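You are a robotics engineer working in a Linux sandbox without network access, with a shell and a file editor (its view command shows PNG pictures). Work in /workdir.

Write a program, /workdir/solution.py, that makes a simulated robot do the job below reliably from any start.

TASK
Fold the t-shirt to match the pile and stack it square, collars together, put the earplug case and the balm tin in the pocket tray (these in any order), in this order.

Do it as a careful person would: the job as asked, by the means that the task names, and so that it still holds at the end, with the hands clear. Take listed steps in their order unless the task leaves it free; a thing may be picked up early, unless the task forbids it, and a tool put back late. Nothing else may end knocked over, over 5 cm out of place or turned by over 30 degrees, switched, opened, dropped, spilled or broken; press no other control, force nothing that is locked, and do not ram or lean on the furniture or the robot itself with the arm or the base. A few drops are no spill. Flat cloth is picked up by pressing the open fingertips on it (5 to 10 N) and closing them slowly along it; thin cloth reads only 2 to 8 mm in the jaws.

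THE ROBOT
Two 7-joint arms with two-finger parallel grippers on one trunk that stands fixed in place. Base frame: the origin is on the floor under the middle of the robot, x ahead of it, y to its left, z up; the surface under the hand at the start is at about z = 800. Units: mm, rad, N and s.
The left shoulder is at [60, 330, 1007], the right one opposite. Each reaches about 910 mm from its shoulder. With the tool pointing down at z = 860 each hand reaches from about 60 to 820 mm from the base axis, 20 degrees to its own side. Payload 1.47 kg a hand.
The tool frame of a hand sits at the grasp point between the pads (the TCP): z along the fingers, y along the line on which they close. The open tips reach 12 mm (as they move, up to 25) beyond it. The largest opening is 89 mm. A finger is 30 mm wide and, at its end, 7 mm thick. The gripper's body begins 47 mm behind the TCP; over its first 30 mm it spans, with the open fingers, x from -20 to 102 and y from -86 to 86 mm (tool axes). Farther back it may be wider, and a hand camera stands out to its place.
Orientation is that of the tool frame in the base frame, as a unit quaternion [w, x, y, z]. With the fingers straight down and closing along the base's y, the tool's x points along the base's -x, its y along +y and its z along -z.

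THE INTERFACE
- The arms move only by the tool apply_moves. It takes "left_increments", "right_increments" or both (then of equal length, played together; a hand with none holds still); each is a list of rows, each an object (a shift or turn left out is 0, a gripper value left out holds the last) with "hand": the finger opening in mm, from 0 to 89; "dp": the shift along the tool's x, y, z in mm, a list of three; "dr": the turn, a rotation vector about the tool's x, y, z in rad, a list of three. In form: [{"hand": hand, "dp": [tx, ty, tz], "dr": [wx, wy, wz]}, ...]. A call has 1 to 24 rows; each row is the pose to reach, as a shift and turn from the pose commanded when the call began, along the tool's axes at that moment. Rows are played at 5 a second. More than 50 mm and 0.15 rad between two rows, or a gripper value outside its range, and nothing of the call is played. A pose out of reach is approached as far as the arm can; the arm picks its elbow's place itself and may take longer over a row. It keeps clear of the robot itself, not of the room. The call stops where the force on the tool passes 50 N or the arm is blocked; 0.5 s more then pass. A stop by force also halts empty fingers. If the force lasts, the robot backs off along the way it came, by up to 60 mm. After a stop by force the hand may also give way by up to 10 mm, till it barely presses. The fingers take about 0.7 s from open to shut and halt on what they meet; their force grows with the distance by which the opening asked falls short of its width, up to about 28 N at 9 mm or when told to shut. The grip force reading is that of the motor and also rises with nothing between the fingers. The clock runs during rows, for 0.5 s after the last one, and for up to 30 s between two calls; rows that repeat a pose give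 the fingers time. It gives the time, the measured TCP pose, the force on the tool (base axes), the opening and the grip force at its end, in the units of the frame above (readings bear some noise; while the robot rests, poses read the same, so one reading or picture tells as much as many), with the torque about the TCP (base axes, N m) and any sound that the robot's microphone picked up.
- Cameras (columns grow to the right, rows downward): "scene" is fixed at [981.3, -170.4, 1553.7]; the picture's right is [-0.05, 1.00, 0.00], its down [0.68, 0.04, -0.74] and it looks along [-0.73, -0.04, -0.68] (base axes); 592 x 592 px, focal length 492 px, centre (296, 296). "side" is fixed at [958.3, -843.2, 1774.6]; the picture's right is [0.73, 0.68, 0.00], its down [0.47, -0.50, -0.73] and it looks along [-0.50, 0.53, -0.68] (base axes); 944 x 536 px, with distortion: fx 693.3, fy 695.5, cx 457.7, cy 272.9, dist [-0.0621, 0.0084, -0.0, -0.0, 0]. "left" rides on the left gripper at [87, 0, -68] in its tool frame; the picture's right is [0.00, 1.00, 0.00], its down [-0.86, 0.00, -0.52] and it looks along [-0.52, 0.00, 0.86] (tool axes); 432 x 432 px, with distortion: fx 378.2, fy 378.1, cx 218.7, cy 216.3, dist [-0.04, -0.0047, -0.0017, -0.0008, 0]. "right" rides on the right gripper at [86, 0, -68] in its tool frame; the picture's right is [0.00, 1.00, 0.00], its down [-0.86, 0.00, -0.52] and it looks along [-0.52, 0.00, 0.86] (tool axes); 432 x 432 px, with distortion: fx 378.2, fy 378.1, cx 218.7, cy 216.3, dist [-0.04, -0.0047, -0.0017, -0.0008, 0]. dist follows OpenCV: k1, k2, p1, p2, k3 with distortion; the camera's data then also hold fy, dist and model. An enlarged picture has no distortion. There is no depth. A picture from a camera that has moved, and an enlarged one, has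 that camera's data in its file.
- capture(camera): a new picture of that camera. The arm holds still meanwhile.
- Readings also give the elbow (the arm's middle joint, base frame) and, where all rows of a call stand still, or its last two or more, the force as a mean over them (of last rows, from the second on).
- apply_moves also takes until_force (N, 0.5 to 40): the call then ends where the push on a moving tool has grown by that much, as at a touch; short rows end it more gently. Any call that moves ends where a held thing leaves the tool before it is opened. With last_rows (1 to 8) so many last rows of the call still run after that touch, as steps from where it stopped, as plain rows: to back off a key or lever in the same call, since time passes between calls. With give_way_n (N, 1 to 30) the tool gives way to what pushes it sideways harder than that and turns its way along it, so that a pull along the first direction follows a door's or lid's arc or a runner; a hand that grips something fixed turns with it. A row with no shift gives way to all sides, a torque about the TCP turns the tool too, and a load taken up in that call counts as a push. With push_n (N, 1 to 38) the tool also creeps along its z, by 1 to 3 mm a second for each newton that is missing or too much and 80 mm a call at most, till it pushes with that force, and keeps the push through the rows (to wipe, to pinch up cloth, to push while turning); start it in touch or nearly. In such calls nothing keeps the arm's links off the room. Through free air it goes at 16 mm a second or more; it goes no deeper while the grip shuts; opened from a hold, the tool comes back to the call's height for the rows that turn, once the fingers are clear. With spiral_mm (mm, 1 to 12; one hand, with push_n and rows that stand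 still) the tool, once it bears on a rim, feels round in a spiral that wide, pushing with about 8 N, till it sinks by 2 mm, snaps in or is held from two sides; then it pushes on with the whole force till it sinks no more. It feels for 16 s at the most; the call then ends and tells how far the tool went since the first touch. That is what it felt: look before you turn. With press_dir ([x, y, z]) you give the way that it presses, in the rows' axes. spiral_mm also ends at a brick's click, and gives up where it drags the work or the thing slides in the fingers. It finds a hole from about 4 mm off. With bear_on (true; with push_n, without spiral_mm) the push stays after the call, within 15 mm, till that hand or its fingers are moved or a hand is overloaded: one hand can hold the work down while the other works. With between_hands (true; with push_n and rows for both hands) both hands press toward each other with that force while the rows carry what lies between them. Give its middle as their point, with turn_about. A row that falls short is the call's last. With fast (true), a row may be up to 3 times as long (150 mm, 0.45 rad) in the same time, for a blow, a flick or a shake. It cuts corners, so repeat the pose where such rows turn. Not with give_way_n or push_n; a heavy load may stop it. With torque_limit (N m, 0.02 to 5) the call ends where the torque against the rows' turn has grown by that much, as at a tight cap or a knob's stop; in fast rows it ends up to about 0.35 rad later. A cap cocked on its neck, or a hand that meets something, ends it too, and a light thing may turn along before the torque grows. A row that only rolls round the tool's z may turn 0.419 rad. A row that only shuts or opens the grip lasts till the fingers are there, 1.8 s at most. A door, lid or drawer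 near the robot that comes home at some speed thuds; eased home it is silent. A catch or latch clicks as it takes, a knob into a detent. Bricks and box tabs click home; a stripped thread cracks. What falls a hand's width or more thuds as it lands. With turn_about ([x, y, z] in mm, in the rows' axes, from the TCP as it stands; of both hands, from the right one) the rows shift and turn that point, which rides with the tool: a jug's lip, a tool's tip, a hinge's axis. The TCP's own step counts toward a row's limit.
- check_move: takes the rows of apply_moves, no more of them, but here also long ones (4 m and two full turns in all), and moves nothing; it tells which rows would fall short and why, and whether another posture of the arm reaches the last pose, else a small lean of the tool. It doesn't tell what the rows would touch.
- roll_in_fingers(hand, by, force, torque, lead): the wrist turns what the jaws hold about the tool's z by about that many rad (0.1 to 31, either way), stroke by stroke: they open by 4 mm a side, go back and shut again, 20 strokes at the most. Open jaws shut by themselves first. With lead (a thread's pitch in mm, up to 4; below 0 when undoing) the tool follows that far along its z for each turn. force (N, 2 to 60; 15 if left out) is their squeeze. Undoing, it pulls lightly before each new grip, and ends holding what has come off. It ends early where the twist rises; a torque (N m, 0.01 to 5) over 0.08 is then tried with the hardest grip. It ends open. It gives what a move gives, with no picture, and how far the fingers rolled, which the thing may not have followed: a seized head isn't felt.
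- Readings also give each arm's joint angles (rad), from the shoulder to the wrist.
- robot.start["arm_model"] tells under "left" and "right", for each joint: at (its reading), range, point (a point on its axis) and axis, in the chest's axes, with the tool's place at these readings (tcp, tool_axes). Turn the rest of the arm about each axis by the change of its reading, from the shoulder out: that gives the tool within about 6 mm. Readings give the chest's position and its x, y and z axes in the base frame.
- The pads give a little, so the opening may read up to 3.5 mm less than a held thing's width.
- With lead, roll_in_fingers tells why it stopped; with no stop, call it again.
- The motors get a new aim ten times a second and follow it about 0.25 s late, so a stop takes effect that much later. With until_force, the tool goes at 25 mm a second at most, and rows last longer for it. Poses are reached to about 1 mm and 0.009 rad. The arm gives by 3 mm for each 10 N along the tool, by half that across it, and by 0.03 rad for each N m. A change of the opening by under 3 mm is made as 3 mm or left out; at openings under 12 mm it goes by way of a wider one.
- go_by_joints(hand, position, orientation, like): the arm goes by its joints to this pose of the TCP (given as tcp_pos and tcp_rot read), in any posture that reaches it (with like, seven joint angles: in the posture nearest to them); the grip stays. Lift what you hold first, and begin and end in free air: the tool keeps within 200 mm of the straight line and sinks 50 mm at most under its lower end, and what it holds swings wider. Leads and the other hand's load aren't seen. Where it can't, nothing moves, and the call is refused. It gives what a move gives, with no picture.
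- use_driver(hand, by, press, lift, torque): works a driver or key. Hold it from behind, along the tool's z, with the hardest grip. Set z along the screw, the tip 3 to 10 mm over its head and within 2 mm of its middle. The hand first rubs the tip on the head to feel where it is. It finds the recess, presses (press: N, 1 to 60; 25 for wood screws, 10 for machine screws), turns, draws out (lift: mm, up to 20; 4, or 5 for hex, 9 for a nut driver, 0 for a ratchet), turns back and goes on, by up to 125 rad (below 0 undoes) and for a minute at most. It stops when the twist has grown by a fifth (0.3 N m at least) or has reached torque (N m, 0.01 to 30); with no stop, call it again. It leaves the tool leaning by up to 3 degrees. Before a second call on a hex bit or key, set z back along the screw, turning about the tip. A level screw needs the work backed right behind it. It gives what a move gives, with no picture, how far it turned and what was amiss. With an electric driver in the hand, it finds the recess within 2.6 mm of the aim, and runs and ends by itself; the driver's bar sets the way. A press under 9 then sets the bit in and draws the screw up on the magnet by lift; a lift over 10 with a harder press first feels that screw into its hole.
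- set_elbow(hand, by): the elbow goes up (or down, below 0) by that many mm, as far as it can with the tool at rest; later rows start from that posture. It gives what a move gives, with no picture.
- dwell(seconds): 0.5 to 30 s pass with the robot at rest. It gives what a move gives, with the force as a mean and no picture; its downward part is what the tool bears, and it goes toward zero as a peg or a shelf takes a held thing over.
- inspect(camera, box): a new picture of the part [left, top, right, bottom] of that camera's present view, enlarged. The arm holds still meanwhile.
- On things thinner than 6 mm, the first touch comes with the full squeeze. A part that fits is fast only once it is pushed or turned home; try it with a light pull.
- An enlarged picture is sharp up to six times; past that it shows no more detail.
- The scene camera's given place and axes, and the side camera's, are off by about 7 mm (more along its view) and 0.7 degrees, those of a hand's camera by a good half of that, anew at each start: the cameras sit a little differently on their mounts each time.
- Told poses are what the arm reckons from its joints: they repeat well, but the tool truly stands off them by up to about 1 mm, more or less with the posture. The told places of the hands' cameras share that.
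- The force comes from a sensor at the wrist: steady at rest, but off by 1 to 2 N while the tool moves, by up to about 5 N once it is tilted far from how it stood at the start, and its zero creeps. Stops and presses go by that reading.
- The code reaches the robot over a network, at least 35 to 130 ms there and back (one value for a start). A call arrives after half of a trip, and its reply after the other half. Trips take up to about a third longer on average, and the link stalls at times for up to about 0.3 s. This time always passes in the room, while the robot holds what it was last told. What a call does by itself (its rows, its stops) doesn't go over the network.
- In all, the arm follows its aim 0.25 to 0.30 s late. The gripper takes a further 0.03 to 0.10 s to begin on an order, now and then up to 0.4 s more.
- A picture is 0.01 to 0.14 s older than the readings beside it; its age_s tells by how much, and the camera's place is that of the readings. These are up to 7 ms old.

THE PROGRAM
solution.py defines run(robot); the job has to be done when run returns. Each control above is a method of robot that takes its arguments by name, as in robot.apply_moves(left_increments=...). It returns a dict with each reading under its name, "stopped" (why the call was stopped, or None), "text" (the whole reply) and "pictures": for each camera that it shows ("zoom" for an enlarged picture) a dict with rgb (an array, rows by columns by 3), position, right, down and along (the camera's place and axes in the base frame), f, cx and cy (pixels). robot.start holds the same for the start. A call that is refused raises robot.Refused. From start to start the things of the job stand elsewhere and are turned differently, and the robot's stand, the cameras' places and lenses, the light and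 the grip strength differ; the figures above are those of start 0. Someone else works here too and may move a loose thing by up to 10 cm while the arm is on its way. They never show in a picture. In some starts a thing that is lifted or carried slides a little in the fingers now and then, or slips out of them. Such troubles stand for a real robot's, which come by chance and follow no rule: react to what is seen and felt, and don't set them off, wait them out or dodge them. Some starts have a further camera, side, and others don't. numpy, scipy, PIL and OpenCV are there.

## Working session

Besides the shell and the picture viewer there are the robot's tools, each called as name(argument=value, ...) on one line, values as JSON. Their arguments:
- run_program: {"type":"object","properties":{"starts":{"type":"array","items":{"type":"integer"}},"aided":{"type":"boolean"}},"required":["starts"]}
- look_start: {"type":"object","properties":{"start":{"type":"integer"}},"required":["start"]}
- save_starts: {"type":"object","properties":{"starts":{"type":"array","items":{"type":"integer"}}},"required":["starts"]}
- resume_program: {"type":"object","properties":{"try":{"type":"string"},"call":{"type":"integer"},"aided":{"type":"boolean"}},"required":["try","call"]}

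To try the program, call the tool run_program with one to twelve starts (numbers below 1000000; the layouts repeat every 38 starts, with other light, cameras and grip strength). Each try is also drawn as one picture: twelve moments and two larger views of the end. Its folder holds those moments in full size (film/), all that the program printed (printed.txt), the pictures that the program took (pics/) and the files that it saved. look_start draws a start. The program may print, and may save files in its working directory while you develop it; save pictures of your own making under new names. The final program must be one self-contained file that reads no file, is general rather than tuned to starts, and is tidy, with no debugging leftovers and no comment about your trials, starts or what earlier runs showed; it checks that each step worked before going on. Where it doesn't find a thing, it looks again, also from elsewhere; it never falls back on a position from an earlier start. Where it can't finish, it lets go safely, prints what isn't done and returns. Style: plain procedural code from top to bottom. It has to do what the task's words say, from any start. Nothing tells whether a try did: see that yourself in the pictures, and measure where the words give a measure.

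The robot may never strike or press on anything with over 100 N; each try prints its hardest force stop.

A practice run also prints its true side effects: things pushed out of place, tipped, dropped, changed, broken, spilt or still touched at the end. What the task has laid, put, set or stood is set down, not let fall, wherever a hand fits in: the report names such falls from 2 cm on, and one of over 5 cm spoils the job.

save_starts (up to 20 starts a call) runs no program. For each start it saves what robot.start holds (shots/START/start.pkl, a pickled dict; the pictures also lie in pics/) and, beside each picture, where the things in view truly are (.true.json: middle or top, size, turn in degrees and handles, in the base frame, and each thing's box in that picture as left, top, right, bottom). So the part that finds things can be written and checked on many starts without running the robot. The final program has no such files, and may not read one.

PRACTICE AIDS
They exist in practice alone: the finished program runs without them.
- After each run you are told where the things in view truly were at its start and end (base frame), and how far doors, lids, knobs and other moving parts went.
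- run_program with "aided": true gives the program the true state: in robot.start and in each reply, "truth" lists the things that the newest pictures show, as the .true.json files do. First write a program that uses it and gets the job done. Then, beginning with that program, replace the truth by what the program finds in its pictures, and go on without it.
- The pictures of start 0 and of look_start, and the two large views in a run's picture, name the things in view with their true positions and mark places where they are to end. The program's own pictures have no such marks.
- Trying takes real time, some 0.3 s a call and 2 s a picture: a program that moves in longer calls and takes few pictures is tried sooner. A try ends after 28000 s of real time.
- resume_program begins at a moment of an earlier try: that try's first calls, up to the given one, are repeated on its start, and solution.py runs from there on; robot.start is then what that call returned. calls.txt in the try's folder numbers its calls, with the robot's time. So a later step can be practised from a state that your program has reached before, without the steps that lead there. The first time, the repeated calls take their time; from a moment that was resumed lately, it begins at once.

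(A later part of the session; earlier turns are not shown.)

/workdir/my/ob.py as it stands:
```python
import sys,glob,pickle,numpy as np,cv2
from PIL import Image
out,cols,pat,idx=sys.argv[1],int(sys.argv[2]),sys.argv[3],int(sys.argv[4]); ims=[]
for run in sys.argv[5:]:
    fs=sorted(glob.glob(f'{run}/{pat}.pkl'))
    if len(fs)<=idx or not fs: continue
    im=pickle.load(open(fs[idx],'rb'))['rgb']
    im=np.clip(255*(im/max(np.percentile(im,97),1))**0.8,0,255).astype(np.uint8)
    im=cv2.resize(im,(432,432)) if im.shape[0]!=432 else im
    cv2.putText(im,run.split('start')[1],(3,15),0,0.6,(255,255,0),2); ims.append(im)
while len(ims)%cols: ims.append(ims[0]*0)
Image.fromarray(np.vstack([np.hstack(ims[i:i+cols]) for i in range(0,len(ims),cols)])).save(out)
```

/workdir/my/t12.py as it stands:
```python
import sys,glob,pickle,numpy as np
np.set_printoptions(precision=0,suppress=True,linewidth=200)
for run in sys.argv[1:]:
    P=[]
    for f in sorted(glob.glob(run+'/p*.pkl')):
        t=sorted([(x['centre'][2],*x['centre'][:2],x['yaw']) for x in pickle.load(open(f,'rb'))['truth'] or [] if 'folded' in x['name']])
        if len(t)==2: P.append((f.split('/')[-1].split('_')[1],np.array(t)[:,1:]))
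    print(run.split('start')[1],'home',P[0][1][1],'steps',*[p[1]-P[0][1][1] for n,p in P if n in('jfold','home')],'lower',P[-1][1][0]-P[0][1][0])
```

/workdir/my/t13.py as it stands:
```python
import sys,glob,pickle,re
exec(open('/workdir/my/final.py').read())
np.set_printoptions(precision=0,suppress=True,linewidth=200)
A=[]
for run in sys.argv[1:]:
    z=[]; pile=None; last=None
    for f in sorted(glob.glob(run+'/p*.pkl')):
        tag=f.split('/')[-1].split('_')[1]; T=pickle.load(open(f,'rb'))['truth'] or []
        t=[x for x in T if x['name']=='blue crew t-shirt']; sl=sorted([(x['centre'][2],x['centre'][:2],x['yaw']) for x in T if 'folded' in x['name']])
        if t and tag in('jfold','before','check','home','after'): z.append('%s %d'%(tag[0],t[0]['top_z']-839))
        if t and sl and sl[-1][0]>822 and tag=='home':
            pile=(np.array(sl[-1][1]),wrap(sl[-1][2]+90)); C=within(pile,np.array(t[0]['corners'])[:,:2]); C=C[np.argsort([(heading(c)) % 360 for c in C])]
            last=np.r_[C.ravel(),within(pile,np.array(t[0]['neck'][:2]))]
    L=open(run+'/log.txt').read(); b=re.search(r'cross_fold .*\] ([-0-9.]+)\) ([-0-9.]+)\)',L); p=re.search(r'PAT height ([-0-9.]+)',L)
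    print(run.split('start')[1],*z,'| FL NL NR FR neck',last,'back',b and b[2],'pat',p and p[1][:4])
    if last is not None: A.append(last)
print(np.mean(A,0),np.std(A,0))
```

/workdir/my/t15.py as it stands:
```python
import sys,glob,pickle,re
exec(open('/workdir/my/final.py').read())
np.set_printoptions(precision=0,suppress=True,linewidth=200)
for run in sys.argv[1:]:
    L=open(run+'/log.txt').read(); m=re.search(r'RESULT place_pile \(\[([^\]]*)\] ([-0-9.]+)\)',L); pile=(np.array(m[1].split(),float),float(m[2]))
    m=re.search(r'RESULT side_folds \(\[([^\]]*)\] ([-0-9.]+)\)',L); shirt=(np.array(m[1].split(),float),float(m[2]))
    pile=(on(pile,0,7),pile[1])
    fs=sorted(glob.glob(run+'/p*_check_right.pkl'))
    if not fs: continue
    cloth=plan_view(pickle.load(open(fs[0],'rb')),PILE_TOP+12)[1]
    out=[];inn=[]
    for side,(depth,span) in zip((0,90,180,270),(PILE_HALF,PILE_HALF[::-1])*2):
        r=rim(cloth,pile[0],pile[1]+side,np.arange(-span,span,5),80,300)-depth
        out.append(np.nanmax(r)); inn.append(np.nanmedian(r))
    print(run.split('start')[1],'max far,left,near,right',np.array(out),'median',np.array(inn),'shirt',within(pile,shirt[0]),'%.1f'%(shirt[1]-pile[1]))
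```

run_program(starts=[236,239,241,246,247,265,228,229,232,237,242,258], aided=true)

```text
start 236: the program ran to its end; ended at 310 s after 153 calls; force stops 0; side effects: none; picture: runs/023_start236/film.png
truly, at the start (base frame, mm): blue crew t-shirt middle [562.0, -656.0, 845.0], its own corners (two of the hem, then the upper outer ends) [[456.0, -671.0, 808.0], [573.0, -649.0, 801.0], [463.0, -728.0, 801.0], [486.0, -601.0, 801.0]], the middle of its top edge [692.0, -681.0, 803.0], 12% lying open; earplug case middle [593.0, -25.0, 810.0], turned -117.0 degrees; pocket tray top [479.0, -67.0, 804.0], turned -96.0 degrees; balm tin middle [596.0, -161.0, 810.0], turned -68.0 degrees
truly, at the end (base frame, mm): blue crew t-shirt middle [561.0, -918.0, 851.0], its own corners (two of the hem, then the upper outer ends) [[671.0, -894.0, 841.0], [704.0, -963.0, 841.0], [622.0, -869.0, 840.0], [614.0, -957.0, 858.0]], the middle of its top edge [750.0, -907.0, 841.0], 29% lying open; earplug case middle [482.0, -35.0, 814.0], turned -96.0 degrees; pocket tray top [479.0, -67.0, 804.0], turned -96.0 degrees; balm tin middle [477.0, -93.0, 814.0], turned -69.0 degrees; pocket tray middle [479.0, -67.0, 812.0], turned -96.0 degrees; drill driver chuck middle [837.0, -190.0, 1007.0], turned to -0.0 degrees (shut 0.0, open 360.0)
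truly, parts that move: drill driver chuck turns from 0 (shut) to 360 (open) degrees: -0 at the start, -0 to -0 on the way, -0 at the end; drill driver trigger slides from 0 (shut) to 8 (open) mm: -0 at the start, -0 to -0 on the way, -0 at the end; drill driver battery release button slides from 0 (shut) to 4 (open) mm: -0 at the start, -0 to -0 on the way, -0 at the end; drill driver direction switch slides from 0 (shut) to 8 (open) mm: 0 at the start, 0 to 0 on the way, 0 at the end; fluted dowel slides from 0 (shut) to 25 (open) mm: 0 at the start, 0 to 0 on the way, 0 at the end
All done.

start 239: the program ran to its end; ended at 317 s after 154 calls; force stops 0; side effects: none; picture: runs/023_start239/film.png
truly, at the start (base frame, mm): blue crew t-shirt middle [457.0, -665.0, 845.0], its own corners (two of the hem, then the upper outer ends) [[350.0, -676.0, 808.0], [469.0, -658.0, 801.0], [356.0, -733.0, 801.0], [383.0, -608.0, 801.0]], the middle of its top edge [586.0, -694.0, 803.0], 11% lying open; earplug case middle [520.0, -17.0, 810.0], turned -114.0 degrees; pocket tray top [388.0, -47.0, 804.0], turned -86.0 degrees; balm tin middle [544.0, -158.0, 810.0], turned -115.0 degrees; pocket tray middle [388.0, -47.0, 812.0], turned -86.0 degrees
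truly, at the end (base frame, mm): blue crew t-shirt middle [564.0, -902.0, 851.0], its own corners (two of the hem, then the upper outer ends) [[666.0, -858.0, 841.0], [709.0, -911.0, 841.0], [614.0, -841.0, 840.0], [617.0, -918.0, 858.0]], the middle of its top edge [743.0, -843.0, 841.0], 30% lying open; earplug case middle [387.0, -16.0, 814.0], turned -86.0 degrees; pocket tray top [388.0, -48.0, 804.0], turned -86.0 degrees; balm tin middle [389.0, -74.0, 814.0], turned -112.0 degrees; pocket tray middle [388.0, -48.0, 812.0], turned -86.0 degrees; drill driver chuck middle [787.0, -190.0, 1007.0], turned to -0.0 degrees (shut 0.0, open 360.0)
truly, parts that move: drill driver chuck turns from 0 (shut) to 360 (open) degrees: -0 at the start, -0 to -0 on the way, -0 at the end; drill driver battery release button slides from 0 (shut) to 4 (open) mm: -0 at the start, -0 to -0 on the way, -0 at the end; drill driver trigger slides from 0 (shut) to 8 (open) mm: -0 at the start, -0 to -0 on the way, -0 at the end; arbor press ram slides from 0 (shut) to 40 (open) mm: -0 at the start, -0 to -0 on the way, -0 at the end
All done.

start 241: the program ran to its end; ended at 326 s after 160 calls; force stops 0; side effects: none; picture: runs/023_start241/film.png
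truly, at the start (base frame, mm): blue crew t-shirt middle [504.0, -651.0, 845.0], its own corners (two of the hem, then the upper outer ends) [[396.0, -657.0, 808.0], [515.0, -644.0, 801.0], [399.0, -714.0, 801.0], [432.0, -590.0, 801.0]], the middle of its top edge [631.0, -684.0, 803.0], 11% lying open; earplug case middle [544.0, -30.0, 810.0], turned -94.0 degrees; pocket tray top [440.0, -30.0, 804.0], turned -98.0 degrees; balm tin middle [604.0, -113.0, 810.0], turned -81.0 degrees; pocket tray middle [440.0, -30.0, 812.0], turned -98.0 degrees
truly, at the end (base frame, mm): blue crew t-shirt middle [598.0, -920.0, 852.0], its own corners (two of the hem, then the upper outer ends) [[711.0, -879.0, 840.0], [724.0, -940.0, 841.0], [665.0, -896.0, 840.0], [640.0, -933.0, 865.0]], the middle of its top edge [781.0, -896.0, 841.0], 28% lying open; earplug case middle [447.0, 1.0, 814.0], turned -99.0 degrees; pocket tray top [440.0, -31.0, 804.0], turned -98.0 degrees; balm tin middle [438.0, -59.0, 814.0], turned -89.0 degrees; pocket tray middle [440.0, -31.0, 812.0], turned -98.0 degrees; drill driver chuck middle [837.0, -190.0, 1007.0], turned to -0.0 degrees (shut 0.0, open 360.0)
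truly, parts that move: drill driver chuck turns from 0 (shut) to 360 (open) degrees: -0 at the start, -0 to -0 on the way, -0 at the end; drill driver battery release button slides from 0 (shut) to 4 (open) mm: -0 at the start, -0 to -0 on the way, -0 at the end; drill driver trigger slides from 0 (shut) to 8 (open) mm: -0 at the start, -0 to -0 on the way, -0 at the end; arbor press ram slides from 0 (shut) to 40 (open) mm: -0 at the start, -0 to -0 on the way, -0 at the end
All done.

start 246: the program ran to its end; ended at 331 s after 161 calls; force stops 0; side effects: none; picture: runs/023_start246/film.png
truly, at the start (base frame, mm): blue crew t-shirt middle [469.0, -660.0, 845.0], its own corners (two of the hem, then the upper outer ends) [[361.0, -670.0, 808.0], [480.0, -653.0, 801.0], [366.0, -727.0, 801.0], [395.0, -602.0, 801.0]], the middle of its top edge [596.0, -690.0, 803.0], 12% lying open; earplug case middle [558.0, -14.0, 810.0], turned -112.0 degrees; pocket tray top [422.0, -41.0, 804.0], turned -79.0 degrees; balm tin middle [521.0, -159.0, 810.0], turned -97.0 degrees; pocket tray middle [422.0, -41.0, 812.0], turned -79.0 degrees
truly, at the end (base frame, mm): blue crew t-shirt middle [521.0, -923.0, 853.0], its own corners (two of the hem, then the upper outer ends) [[627.0, -894.0, 846.0], [632.0, -924.0, 845.0], [600.0, -879.0, 845.0], [563.0, -969.0, 868.0]], the middle of its top edge [712.0, -890.0, 841.0], 29% lying open; earplug case middle [419.0, -11.0, 814.0], turned -79.0 degrees; pocket tray top [423.0, -41.0, 804.0], turned -79.0 degrees; balm tin middle [430.0, -69.0, 814.0], turned -87.0 degrees; pocket tray middle [423.0, -41.0, 812.0], turned -79.0 degrees; drill driver chuck middle [787.0, -190.0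, 1007.0], turned to -0.0 degrees (shut 0.0, open 360.0)
truly, parts that move: drill driver chuck turns from 0 (shut) to 360 (open) degrees: -0 at the start, -0 to -0 on the way, -0 at the end; glue gun trigger slides from 0 (shut) to 12 (open) mm: -0 at the start, -0 to -0 on the way, -0 at the end; glue gun switch turns from -8 (shut) to 8 (open) degrees: -8 at the start, -8 to -8 on the way, -8 at the end; drill driver trigger slides from 0 (shut) to 8 (open) mm: -0 at the start, -0 to -0 on the way, -0 at the end; drill driver battery release button slides from 0 (shut) to 4 (open) mm: -0 at the start, -0 to -0 on the way, -0 at the end; drill driver direction switch slides from 0 (shut) to 8 (open) mm: 0 at the start, 0 to 0 on the way, 0 at the end; fluted dowel slides from 0 (shut) to 25 (open) mm: 0 at the start, 0 to 0 on the way, 0 at the end; arbor press ram slides from 0 (shut) to 40 (open) mm: -0 at the start, -0 to -0 on the way, -0 at the end
All done.

start 247: the program ran to its end; ended at 310 s after 151 calls; force stops 0; side effects: none; picture: runs/023_start247/film.png
truly, at the start (base frame, mm): blue crew t-shirt middle [499.0, -624.0, 845.0], its own corners (two of the hem, then the upper outer ends) [[391.0, -625.0, 808.0], [511.0, -618.0, 801.0], [391.0, -682.0, 801.0], [430.0, -560.0, 801.0]], the middle of its top edge [624.0, -665.0, 803.0], 12% lying open; earplug case middle [536.0, -32.0, 810.0], turned -92.0 degrees; pocket tray top [430.0, -97.0, 804.0], turned -97.0 degrees; balm tin middle [548.0, -110.0, 810.0], turned -82.0 degrees; pocket tray middle [430.0, -97.0, 812.0], turned -97.0 degrees
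truly, at the end (base frame, mm): blue crew t-shirt middle [535.0, -940.0, 851.0], its own corners (two of the hem, then the upper outer ends) [[648.0, -892.0, 841.0], [667.0, -944.0, 841.0], [593.0, -909.0, 840.0], [568.0, -967.0, 852.0]], the middle of its top edge [716.0, -922.0, 841.0], 29% lying open; earplug case middle [436.0, -63.0, 814.0], turned -98.0 degrees; pocket tray top [430.0, -96.0, 804.0], turned -97.0 degrees; balm tin middle [427.0, -122.0, 814.0], turned -89.0 degrees; pocket tray middle [430.0, -96.0, 812.0], turned -97.0 degrees; drill driver chuck middle [787.0, -190.0, 1007.0], turned to -0.0 degrees (shut 0.0, open 360.0)
truly, parts that move: drill driver chuck turns from 0 (shut) to 360 (open) degrees: -0 at the start, -0 to -0 on the way, -0 at the end; drill driver trigger slides from 0 (shut) to 8 (open) mm: -0 at the start, -0 to -0 on the way, -0 at the end; drill driver battery release button slides from 0 (shut) to 4 (open) mm: -0 at the start, -0 to -0 on the way, -0 at the end; drill driver direction switch slides from 0 (shut) to 8 (open) mm: 0 at the start, 0 to 0 on the way, 0 at the end; fluted dowel slides from 0 (shut) to 25 (open) mm: 0 at the start, 0 to 0 on the way, 0 at the end
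All done.

start 265: the program ran to its end; ended at 315 s after 154 calls; force stops 0; side effects: none; picture: runs/023_start265/film.png
truly, at the start (base frame, mm): blue crew t-shirt middle [485.0, -633.0, 845.0], its own corners (two of the hem, then the upper outer ends) [[377.0, -637.0, 808.0], [496.0, -627.0, 801.0], [379.0, -694.0, 801.0], [415.0, -571.0, 801.0]], the middle of its top edge [611.0, -671.0, 803.0], 12% lying open; earplug case middle [530.0, -69.0, 810.0], turned -55.0 degrees; pocket tray top [407.0, -82.0, 804.0], turned -100.0 degrees; balm tin middle [527.0, -146.0, 810.0], turned -85.0 degrees; pocket tray middle [407.0, -82.0, 812.0], turned -100.0 degrees
truly, at the end (base frame, mm): blue crew t-shirt middle [528.0, -923.0, 852.0], its own corners (two of the hem, then the upper outer ends) [[631.0, -898.0, 841.0], [681.0, -960.0, 841.0], [581.0, -877.0, 840.0], [571.0, -941.0, 864.0]], the middle of its top edge [713.0, -908.0, 841.0], 29% lying open; earplug case middle [415.0, -50.0, 814.0], turned -100.0 degrees; pocket tray top [407.0, -82.0, 804.0], turned -100.0 degrees; balm tin middle [403.0, -110.0, 814.0], turned -94.0 degrees; pocket tray middle [407.0, -82.0, 812.0], turned -100.0 degrees; drill driver chuck middle [787.0, -190.0, 1007.0], turned to -0.0 degrees (shut 0.0, open 360.0)
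truly, parts that move: drill driver chuck turns from 0 (shut) to 360 (open) degrees: -0 at the start, -0 to -0 on the way, -0 at the end; drill driver trigger slides from 0 (shut) to 8 (open) mm: -0 at the start, -0 to -0 on the way, -0 at the end; drill driver battery release button slides from 0 (shut) to 4 (open) mm: -0 at the start, -0 to -0 on the way, -0 at the end; drill driver direction switch slides from 0 (shut) to 8 (open) mm: 0 at the start, 0 to 0 on the way, 0 at the end
All done.

start 228: the program ran to its end; ended at 300 s after 152 calls; force stops 0; side effects: none; picture: runs/023_start228/film.png
truly, at the start (base frame, mm): blue crew t-shirt middle [480.0, -499.0, 845.0], its own corners (two of the hem, then the upper outer ends) [[373.0, -510.0, 808.0], [492.0, -492.0, 801.0], [379.0, -567.0, 801.0], [406.0, -442.0, 801.0]], the middle of its top edge [609.0, -528.0, 803.0], 11% lying open; earplug case middle [461.0, 128.0, 810.0], turned -61.0 degrees; pocket tray top [355.0, 95.0, 804.0], turned -97.0 degrees; balm tin middle [456.0, 17.0, 810.0], turned -90.0 degrees; pocket tray middle [355.0, 95.0, 812.0], turned -97.0 degrees; drill driver chuck middle [737.0, -40.0, 1007.0], turned to -0.0 degrees (shut 0.0, open 360.0)
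truly, at the end (base frame, mm): blue crew t-shirt middle [510.0, -745.0, 852.0], its own corners (two of the hem, then the upper outer ends) [[634.0, -723.0, 841.0], [659.0, -780.0, 841.0], [559.0, -697.0, 843.0], [550.0, -779.0, 856.0]], the middle of its top edge [692.0, -738.0, 841.0], 28% lying open; earplug case middle [358.0, 125.0, 814.0], turned -96.0 degrees; pocket tray top [355.0, 95.0, 804.0], turned -97.0 degrees; balm tin middle [352.0, 66.0, 814.0], turned -97.0 degrees; pocket tray middle [355.0, 95.0, 812.0], turned -97.0 degrees; drill driver chuck middle [737.0, -40.0, 1007.0], turned to -0.0 degrees (shut 0.0, open 360.0); folded crew t-shirt middle [524.0, -737.0, 829.0], turned -87.0 degrees; folded crew t-shirt middle [530.0, -734.0, 809.0], turned -88.0 degrees
truly, parts that move: drill driver chuck turns from 0 (shut) to 360 (open) degrees: -0 at the start, -0 to -0 on the way, -0 at the end; glue gun trigger slides from 0 (shut) to 12 (open) mm: -0 at the start, -0 to -0 on the way, -0 at the end; glue gun switch turns from -8 (shut) to 8 (open) degrees: -8 at the start, -8 to -8 on the way, -8 at the end; fluted dowel slides from 0 (shut) to 25 (open) mm: 0 at the start, 0 to 0 on the way, 0 at the end; drill driver battery release button slides from 0 (shut) to 4 (open) mm: -0 at the start, -0 to -0 on the way, -0 at the end; drill driver direction switch slides from 0 (shut) to 8 (open) mm: 0 at the start, 0 to 0 on the way, 0 at the end; arbor press ram slides from 0 (shut) to 40 (open) mm: -0 at the start, -0 to -0 on the way, -0 at the end
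All done.

start 229: the program ran to its end; ended at 319 s after 155 calls; force stops 0; side effects: none; picture: runs/023_start229/film.png
truly, at the start (base frame, mm): blue crew t-shirt middle [462.0, -534.0, 845.0], its own corners (two of the hem, then the upper outer ends) [[354.0, -541.0, 808.0], [473.0, -527.0, 801.0], [358.0, -598.0, 801.0], [390.0, -473.0, 801.0]], the middle of its top edge [589.0, -567.0, 803.0], 12% lying open; earplug case middle [458.0, 48.0, 810.0], turned -88.0 degrees; pocket tray top [370.0, 14.0, 804.0], turned -88.0 degrees; balm tin middle [483.0, -41.0, 810.0], turned -97.0 degrees; pocket tray middle [370.0, 14.0, 812.0], turned -88.0 degrees; drill driver chuck middle [737.0, -90.0, 1007.0], turned to -0.0 degrees (shut 0.0, open 360.0); folded crew t-shirt middle [512.0, -784.0, 829.0], turned -83.0 degrees; folded crew t-shirt middle [517.0, -785.0, 809.0], turned -86.0 degrees
truly, at the end (base frame, mm): blue crew t-shirt middle [521.0, -793.0, 853.0], its own corners (two of the hem, then the upper outer ends) [[630.0, -757.0, 841.0], [655.0, -818.0, 840.0], [600.0, -770.0, 840.0], [555.0, -828.0, 854.0]], the middle of its top edge [700.0, -776.0, 841.0], 28% lying open; earplug case middle [373.0, 43.0, 814.0], turned -176.0 degrees; pocket tray top [372.0, 14.0, 804.0], turned -88.0 degrees; balm tin middle [377.0, -13.0, 814.0], turned -95.0 degrees; pocket tray middle [372.0, 14.0, 812.0], turned -88.0 degrees; drill driver chuck middle [737.0, -90.0, 1007.0], turned to -0.0 degrees (shut 0.0, open 360.0); folded crew t-shirt middle [530.0, -785.0, 829.0], turned -86.0 degrees; folded crew t-shirt middle [537.0, -782.0, 809.0], turned -88.0 degrees
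truly, parts that move: drill driver chuck turns from 0 (shut) to 360 (open) degrees: -0 at the start, -0 to -0 on the way, -0 at the end; fluted dowel slides from 0 (shut) to 25 (open) mm: 0 at the start, 0 to 0 on the way, 0 at the end; drill driver battery release button slides from 0 (shut) to 4 (open) mm: -0 at the start, -0 to -0 on the way, -0 at the end
All done.

start 232: the program ran to its end; ended at 305 s after 151 calls; force stops 0; side effects: none; picture: runs/023_start232/film.png
truly, at the start (base frame, mm): blue crew t-shirt middle [438.0, -509.0, 845.0], its own corners (two of the hem, then the upper outer ends) [[331.0, -518.0, 808.0], [450.0, -503.0, 801.0], [335.0, -573.0, 802.0], [366.0, -450.0, 801.0]], the middle of its top edge [566.0, -542.0, 803.0], 11% lying open; earplug case middle [560.0, 136.0, 810.0], turned -92.0 degrees; pocket tray top [423.0, 128.0, 804.0], turned -79.0 degrees; balm tin middle [545.0, 31.0, 810.0], turned -116.0 degrees; folded crew t-shirt middle [543.0, -755.0, 829.0], turned -94.0 degrees
truly, at the end (base frame, mm): blue crew t-shirt middle [531.0, -762.0, 852.0], its own corners (two of the hem, then the upper outer ends) [[647.0, -750.0, 841.0], [667.0, -811.0, 841.0], [585.0, -725.0, 840.0], [565.0, -765.0, 853.0]], the middle of its top edge [717.0, -758.0, 841.0], 29% lying open; earplug case middle [419.0, 158.0, 814.0], turned -78.0 degrees; pocket tray top [424.0, 128.0, 804.0], turned -79.0 degrees; balm tin middle [432.0, 100.0, 814.0], turned -104.0 degrees; pocket tray middle [424.0, 128.0, 812.0], turned -79.0 degrees; drill driver chuck middle [787.0, -40.0, 1007.0], turned to -0.0 degrees (shut 0.0, open 360.0); folded crew t-shirt middle [541.0, -756.0, 829.0], turned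 -93.0 degrees; folded crew t-shirt middle [547.0, -762.0, 809.0], turned -94.0 degrees
truly, parts that move: drill driver chuck turns from 0 (shut) to 360 (open) degrees: -0 at the start, -0 to -0 on the way, -0 at the end; drill driver battery release button slides from 0 (shut) to 4 (open) mm: -0 at the start, -0 to -0 on the way, -0 at the end; drill driver trigger slides from 0 (shut) to 8 (open) mm: -0 at the start, -0 to -0 on the way, -0 at the end; drill driver direction switch slides from 0 (shut) to 8 (open) mm: 0 at the start, 0 to 0 on the way, 0 at the end; fluted dowel slides from 0 (shut) to 25 (open) mm: 0 at the start, 0 to 0 on the way, 0 at the end; arbor press ram slides from 0 (shut) to 40 (open) mm: -0 at the start, -0 to -0 on the way, -0 at the end; arbor press lever turns from 0 (shut) to 100 (open) degrees: -0 at the start, -0 to -0 on the way, -0 at the end
All done.

start 237: the program ran to its end; ended at 298 s after 152 calls; force stops 0; side effects: none; picture: runs/023_start237/film.png
truly, at the start (base frame, mm): blue crew t-shirt middle [536.0, -487.0, 845.0], its own corners (two of the hem, then the upper outer ends) [[428.0, -493.0, 808.0], [547.0, -480.0, 801.0], [431.0, -549.0, 801.0], [464.0, -426.0, 801.0]], the middle of its top edge [662.0, -521.0, 803.0], 11% lying open; earplug case middle [560.0, 103.0, 810.0], turned -61.0 degrees; pocket tray top [441.0, 76.0, 804.0], turned -98.0 degrees; balm tin middle [579.0, -6.0, 810.0], turned -65.0 degrees; pocket tray middle [441.0, 76.0, 812.0], turned -98.0 degrees; folded crew t-shirt middle [600.0, -741.0, 829.0], turned -90.0 degrees; folded crew t-shirt middle [606.0, -750.0, 809.0], turned -93.0 degrees
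truly, at the end (base frame, mm): blue crew t-shirt middle [590.0, -747.0, 851.0], its own corners (two of the hem, then the upper outer ends) [[688.0, -721.0, 841.0], [746.0, -790.0, 841.0], [642.0, -707.0, 840.0], [639.0, -771.0, 844.0]], the middle of its top edge [778.0, -739.0, 841.0], 30% lying open; earplug case middle [448.0, 105.0, 814.0], turned -97.0 degrees; pocket tray top [441.0, 76.0, 804.0], turned -98.0 degrees; balm tin middle [440.0, 47.0, 814.0], turned -71.0 degrees; pocket tray middle [441.0, 76.0, 812.0], turned -98.0 degrees; drill driver chuck middle [837.0, -40.0, 1007.0], turned to -0.0 degrees (shut 0.0, open 360.0); folded crew t-shirt middle [599.0, -743.0, 829.0], turned -89.0 degrees
truly, parts that move: drill driver chuck turns from 0 (shut) to 360 (open) degrees: -0 at the start, -0 to -0 on the way, -0 at the end; glue gun trigger slides from 0 (shut) to 12 (open) mm: -0 at the start, -0 to -0 on the way, -0 at the end; glue gun switch turns from -8 (shut) to 8 (open) degrees: -8 at the start, -8 to -8 on the way, -8 at the end; fluted dowel slides from 0 (shut) to 25 (open) mm: 0 at the start, 0 to 0 on the way, 0 at the end; drill driver trigger slides from 0 (shut) to 8 (open) mm: -0 at the start, -0 to -0 on the way, -0 at the end; drill driver battery release button slides from 0 (shut) to 4 (open) mm: -0 at the start, -0 to -0 on the way, -0 at the end; drill driver direction switch slides from 0 (shut) to 8 (open) mm: 0 at the start, 0 to 0 on the way, 0 at the end; arbor press ram slides from 0 (shut) to 40 (open) mm: -0 at the start, -0 to -0 on the way, -0 at the end
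All done.

start 242: the program ran to its end; ended at 312 s after 160 calls; force stops 0; side effects: none; picture: runs/023_start242/film.png
truly, at the start (base frame, mm): blue crew t-shirt middle [455.0, -460.0, 845.0], its own corners (two of the hem, then the upper outer ends) [[349.0, -474.0, 808.0], [466.0, -454.0, 801.0], [356.0, -524.0, 801.0], [380.0, -405.0, 801.0]], the middle of its top edge [584.0, -487.0, 803.0], 11% lying open; earplug case middle [497.0, 187.0, 810.0], turned -98.0 degrees; pocket tray top [370.0, 154.0, 804.0], turned -96.0 degrees; balm tin middle [493.0, 64.0, 810.0], turned -105.0 degrees; pocket tray middle [370.0, 154.0, 812.0], turned -96.0 degrees; drill driver chuck middle [737.0, 10.0, 1007.0], turned to -0.0 degrees (shut 0.0, open 360.0)
truly, at the end (base frame, mm): blue crew t-shirt middle [501.0, -705.0, 851.0], its own corners (two of the hem, then the upper outer ends) [[608.0, -688.0, 840.0], [640.0, -761.0, 841.0], [554.0, -661.0, 843.0], [538.0, -741.0, 844.0]], the middle of its top edge [682.0, -729.0, 841.0], 29% lying open; earplug case middle [373.0, 185.0, 814.0], turned -95.0 degrees; pocket tray top [370.0, 154.0, 804.0], turned -96.0 degrees; balm tin middle [369.0, 128.0, 814.0], turned -109.0 degrees; pocket tray middle [370.0, 154.0, 812.0], turned -96.0 degrees; drill driver chuck middle [737.0, 10.0, 1007.0], turned to -0.0 degrees (shut 0.0, open 360.0); folded crew t-shirt middle [518.0, -704.0, 829.0], turned -100.0 degrees; folded crew t-shirt middle [521.0, -711.0, 809.0], turned -101.0 degrees
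truly, parts that move: drill driver chuck turns from 0 (shut) to 360 (open) degrees: -0 at the start, -0 to -0 on the way, -0 at the end; drill driver trigger slides from 0 (shut) to 8 (open) mm: -0 at the start, -0 to -0 on the way, -0 at the end; drill driver battery release button slides from 0 (shut) to 4 (open) mm: -0 at the start, -0 to -0 on the way, -0 at the end; drill driver direction switch slides from 0 (shut) to 8 (open) mm: 0 at the start, 0 to 0 on the way, 0 at the end; fluted dowel slides from 0 (shut) to 25 (open) mm: 0 at the start, 0 to 0 on the way, 0 at the end; arbor press ram slides from 0 (shut) to 40 (open) mm: -0 at the start, -0 to -0 on the way, -0 at the end
All done.

start 258: the program ran to its end; ended at 307 s after 152 calls; force stops 0; side effects: none; picture: runs/023_start258/film.png
truly, at the start (base frame, mm): blue crew t-shirt middle [559.0, -548.0, 845.0], its own corners (two of the hem, then the upper outer ends) [[452.0, -558.0, 808.0], [571.0, -541.0, 801.0], [457.0, -614.0, 801.0], [486.0, -490.0, 801.0]], the middle of its top edge [687.0, -578.0, 803.0], 12% lying open; earplug case middle [595.0, 57.0, 810.0], turned -83.0 degrees; pocket tray top [475.0, 8.0, 804.0], turned -97.0 degrees; balm tin middle [575.0, -8.0, 810.0], turned -90.0 degrees
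truly, at the end (base frame, mm): blue crew t-shirt middle [580.0, -831.0, 852.0], its own corners (two of the hem, then the upper outer ends) [[711.0, -792.0, 842.0], [727.0, -849.0, 841.0], [630.0, -801.0, 840.0], [610.0, -847.0, 851.0]], the middle of its top edge [757.0, -811.0, 841.0], 28% lying open; earplug case middle [481.0, 38.0, 814.0], turned -97.0 degrees; pocket tray top [476.0, 7.0, 804.0], turned -97.0 degrees; balm tin middle [474.0, -21.0, 814.0], turned -97.0 degrees; pocket tray middle [476.0, 7.0, 812.0], turned -97.0 degrees; drill driver chuck middle [837.0, -90.0, 1007.0], turned to -0.0 degrees (shut 0.0, open 360.0)
truly, parts that move: drill driver chuck turns from 0 (shut) to 360 (open) degrees: -0 at the start, -0 to -0 on the way, -0 at the end; drill driver trigger slides from 0 (shut) to 8 (open) mm: -0 at the start, -0 to -0 on the way, -0 at the end; drill driver battery release button slides from 0 (shut) to 4 (open) mm: -0 at the start, -0 to -0 on the way, -0 at the end; drill driver direction switch slides from 0 (shut) to 8 (open) mm: 0 at the start, 0 to 0 on the way, 0 at the end; fluted dowel slides from 0 (shut) to 25 (open) mm: 0 at the start, 0 to 0 on the way, 0 at the end; arbor press ram slides from 0 (shut) to 40 (open) mm: -0 at the start, -0 to -0 on the way, -0 at the end
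All done.
```

```bash
cd /workdir; python3 my/t13.py runs/023_*; python3 my/t12.py runs/023_*; python3 my/t15.py runs/023_*; python3 my/pk.py my/v.png 4 'p*_check_right' 850 runs/023_*; python3 my/ob.py my/v2.png 4 'p*_low_right' 0 runs/023_*
```

```text
228 j 59 c 60 h 60 h 60 | FL NL NR FR neck [ 152.  131. -175.  125. -158. -124.  154. -134.  168.  -10.] back -165.4 pat None
229 j 52 c 51 h 50 h 50 | FL NL NR FR neck [ 149.  138. -179.  118. -157. -115.  156. -140.  170.   -3.] back -164.8 pat None
232 j 51 c 52 h 51 h 51 | FL NL NR FR neck [ 161.  124. -171.  130. -153. -138.  174. -125.  176.    7.] back -170.1 pat None
236 j 42 c 38 h 38 h 38 | FL NL NR FR neck [ 149.  137. -187.  118. -177. -127.  158. -133.  171.   -5.] back -164.0 pat None
237 j 42 c 42 h 41 h 41 | FL NL NR FR neck [ 145.  135. -181.  126. -156. -142.  173. -130.  179.    1.] back -164.5 pat None
239 j 43 c 37 h 36 h 36 | FL NL NR FR neck [ 158.  131. -168.  130. -162. -137.  161. -134.  180.    4.] back -169.8 pat None
241 j 62 c 45 h 45 h 45 | FL NL NR FR neck [ 144.  127. -183.  123. -174. -132.  150. -127.  161.   -4.] back -163.6 pat None
242 j 57 c 52 h 51 h 51 | FL NL NR FR neck [ 149.  134. -193.  120. -159. -142.  164. -129.  166.    4.] back -164.2 pat None
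246 j 52 c 42 h 42 h 42 | FL NL NR FR neck [ 152.  128. -179.  129. -169. -122.  161. -132.  168.    8.] back -164.7 pat None
247 j 60 c 53 h 53 h 53 | FL NL NR FR neck [ 141.  135. -177.  134. -174. -126.  145. -139.  165.  -14.] back -169.1 pat None
258 j 46 c 46 h 45 h 45 | FL NL NR FR neck [ 153.  128. -176.  132. -157. -125.  159. -129.  169.   -3.] back -162.4 pat None
265 j 55 c 51 h 50 h 50 | FL NL NR FR neck [ 146.  139. -177.  138. -171. -108.  157. -134.  170.   -4.] back -164.6 pat None
[ 150.  132. -179.  127. -164. -128.  159. -132.  170.   -1.] [ 5.  5.  6.  6.  8. 10.  8.  4.  5.  6.]
228 home [ 510. -737.  -84.] steps [ 22. 424.  -4.] [ 23. 214.   3.] [14.  0. -3.] lower [15.  4. -2.]
229 home [ 512. -784.  -83.] steps [ 24. 475.  -4.] [ 26. 241.   2.] [18. -1. -3.] lower [20.  3. -2.]
232 home [ 543. -755.  -94.] steps [  1. 504.   1.] [  2. 253.   2.] [-2. -1.  1.] lower [0. 6. 3.]
236 home [ 575. -913.  -88.] steps [-53. 568.  -3.] [-24. 286.   1.] [4. 2. 1.] lower [0. 9. 3.]
237 home [ 600. -741.  -90.] steps [-49. 475.   0.] [-18. 239.   2.] [-1. -2.  1.] lower [-1.  6.  3.]
239 home [ 560. -896.  -76.] steps [-58. 544. -15.] [-24. 276.   3.] [10.  2.  1.] lower [10.  5.  3.]
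241 home [ 613. -910.  -85.] steps [-75. 553.  -6.] [-36. 279.   1.] [7. 1. 1.] lower [0. 8. 3.]
242 home [ 511. -703. -100.] steps [ 15. 425.  11.] [  9. 214.   0.] [ 7. -1.  0.] lower [7. 0. 2.]
246 home [ 544. -908.  -86.] steps [-36. 541.  -4.] [-19. 270.   0.] [ 1. -2.  0.] lower [1. 6. 2.]
247 home [ 546. -927.  -84.] steps [-45. 570.  -6.] [-18. 286.   1.] [ 5. -1.  1.] lower [4. 6. 2.]
258 home [ 587. -822.  -85.] steps [-36. 535.  -2.] [-16. 268.   1.] [ 1. -1.  0.] lower [3. 6. 2.]
265 home [ 538. -918.  -86.] steps [-34. 560.  -5.] [-14. 282.   1.] [ 5. -1.  1.] lower [1. 6. 1.]
228 max far,left,near,right [-8.  6.  6. 10.] median [-28.  -0.   2.   4.] shirt [9. 1.] 2.6
229 max far,left,near,right [-8. -0.  4. 12.] median [-25.  -5.  -2.   0.] shirt [12.  6.] 2.2
232 max far,left,near,right [-2.  6.  8. 12.] median [-18.  -2.   4.   6.] shirt [13. -0.] 4.1
236 max far,left,near,right [-6.  6.  4. 16.] median [-22.  -0.   1.   6.] shirt [10.  1.] 1.7
237 max far,left,near,right [-4.  8.  4. 12.] median [-16.   4.  -2.   2.] shirt [11. -1.] 2.8
239 max far,left,near,right [ 8.  0.  2. 14.] median [-8. -2. -0.  8.] shirt [16.  3.] 3.6
241 max far,left,near,right [-6.  2.  0. 18.] median [-26.  -4.  -2.   8.] shirt [9. 4.] 2.9
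242 max far,left,near,right [-8.  6.  6. 14.] median [-24.  -0.   0.   6.] shirt [ 6. -2.] 2.1
246 max far,left,near,right [-8.  0.  4. 16.] median [-24. -10.   2.   4.] shirt [12.  5.] 2.7
247 max far,left,near,right [-4.  8. -2. 18.] median [-24.  -2.  -4.  10.] shirt [9. 0.] 1.4
258 max far,left,near,right [-2.  8.  4. 20.] median [-20.  -4.  -0.   8.] shirt [9. 2.] 2.5
265 max far,left,near,right [-4. 12.  8. 26.] median [-20.   2.   4.  14.] shirt [10.  1.] 0.8
```

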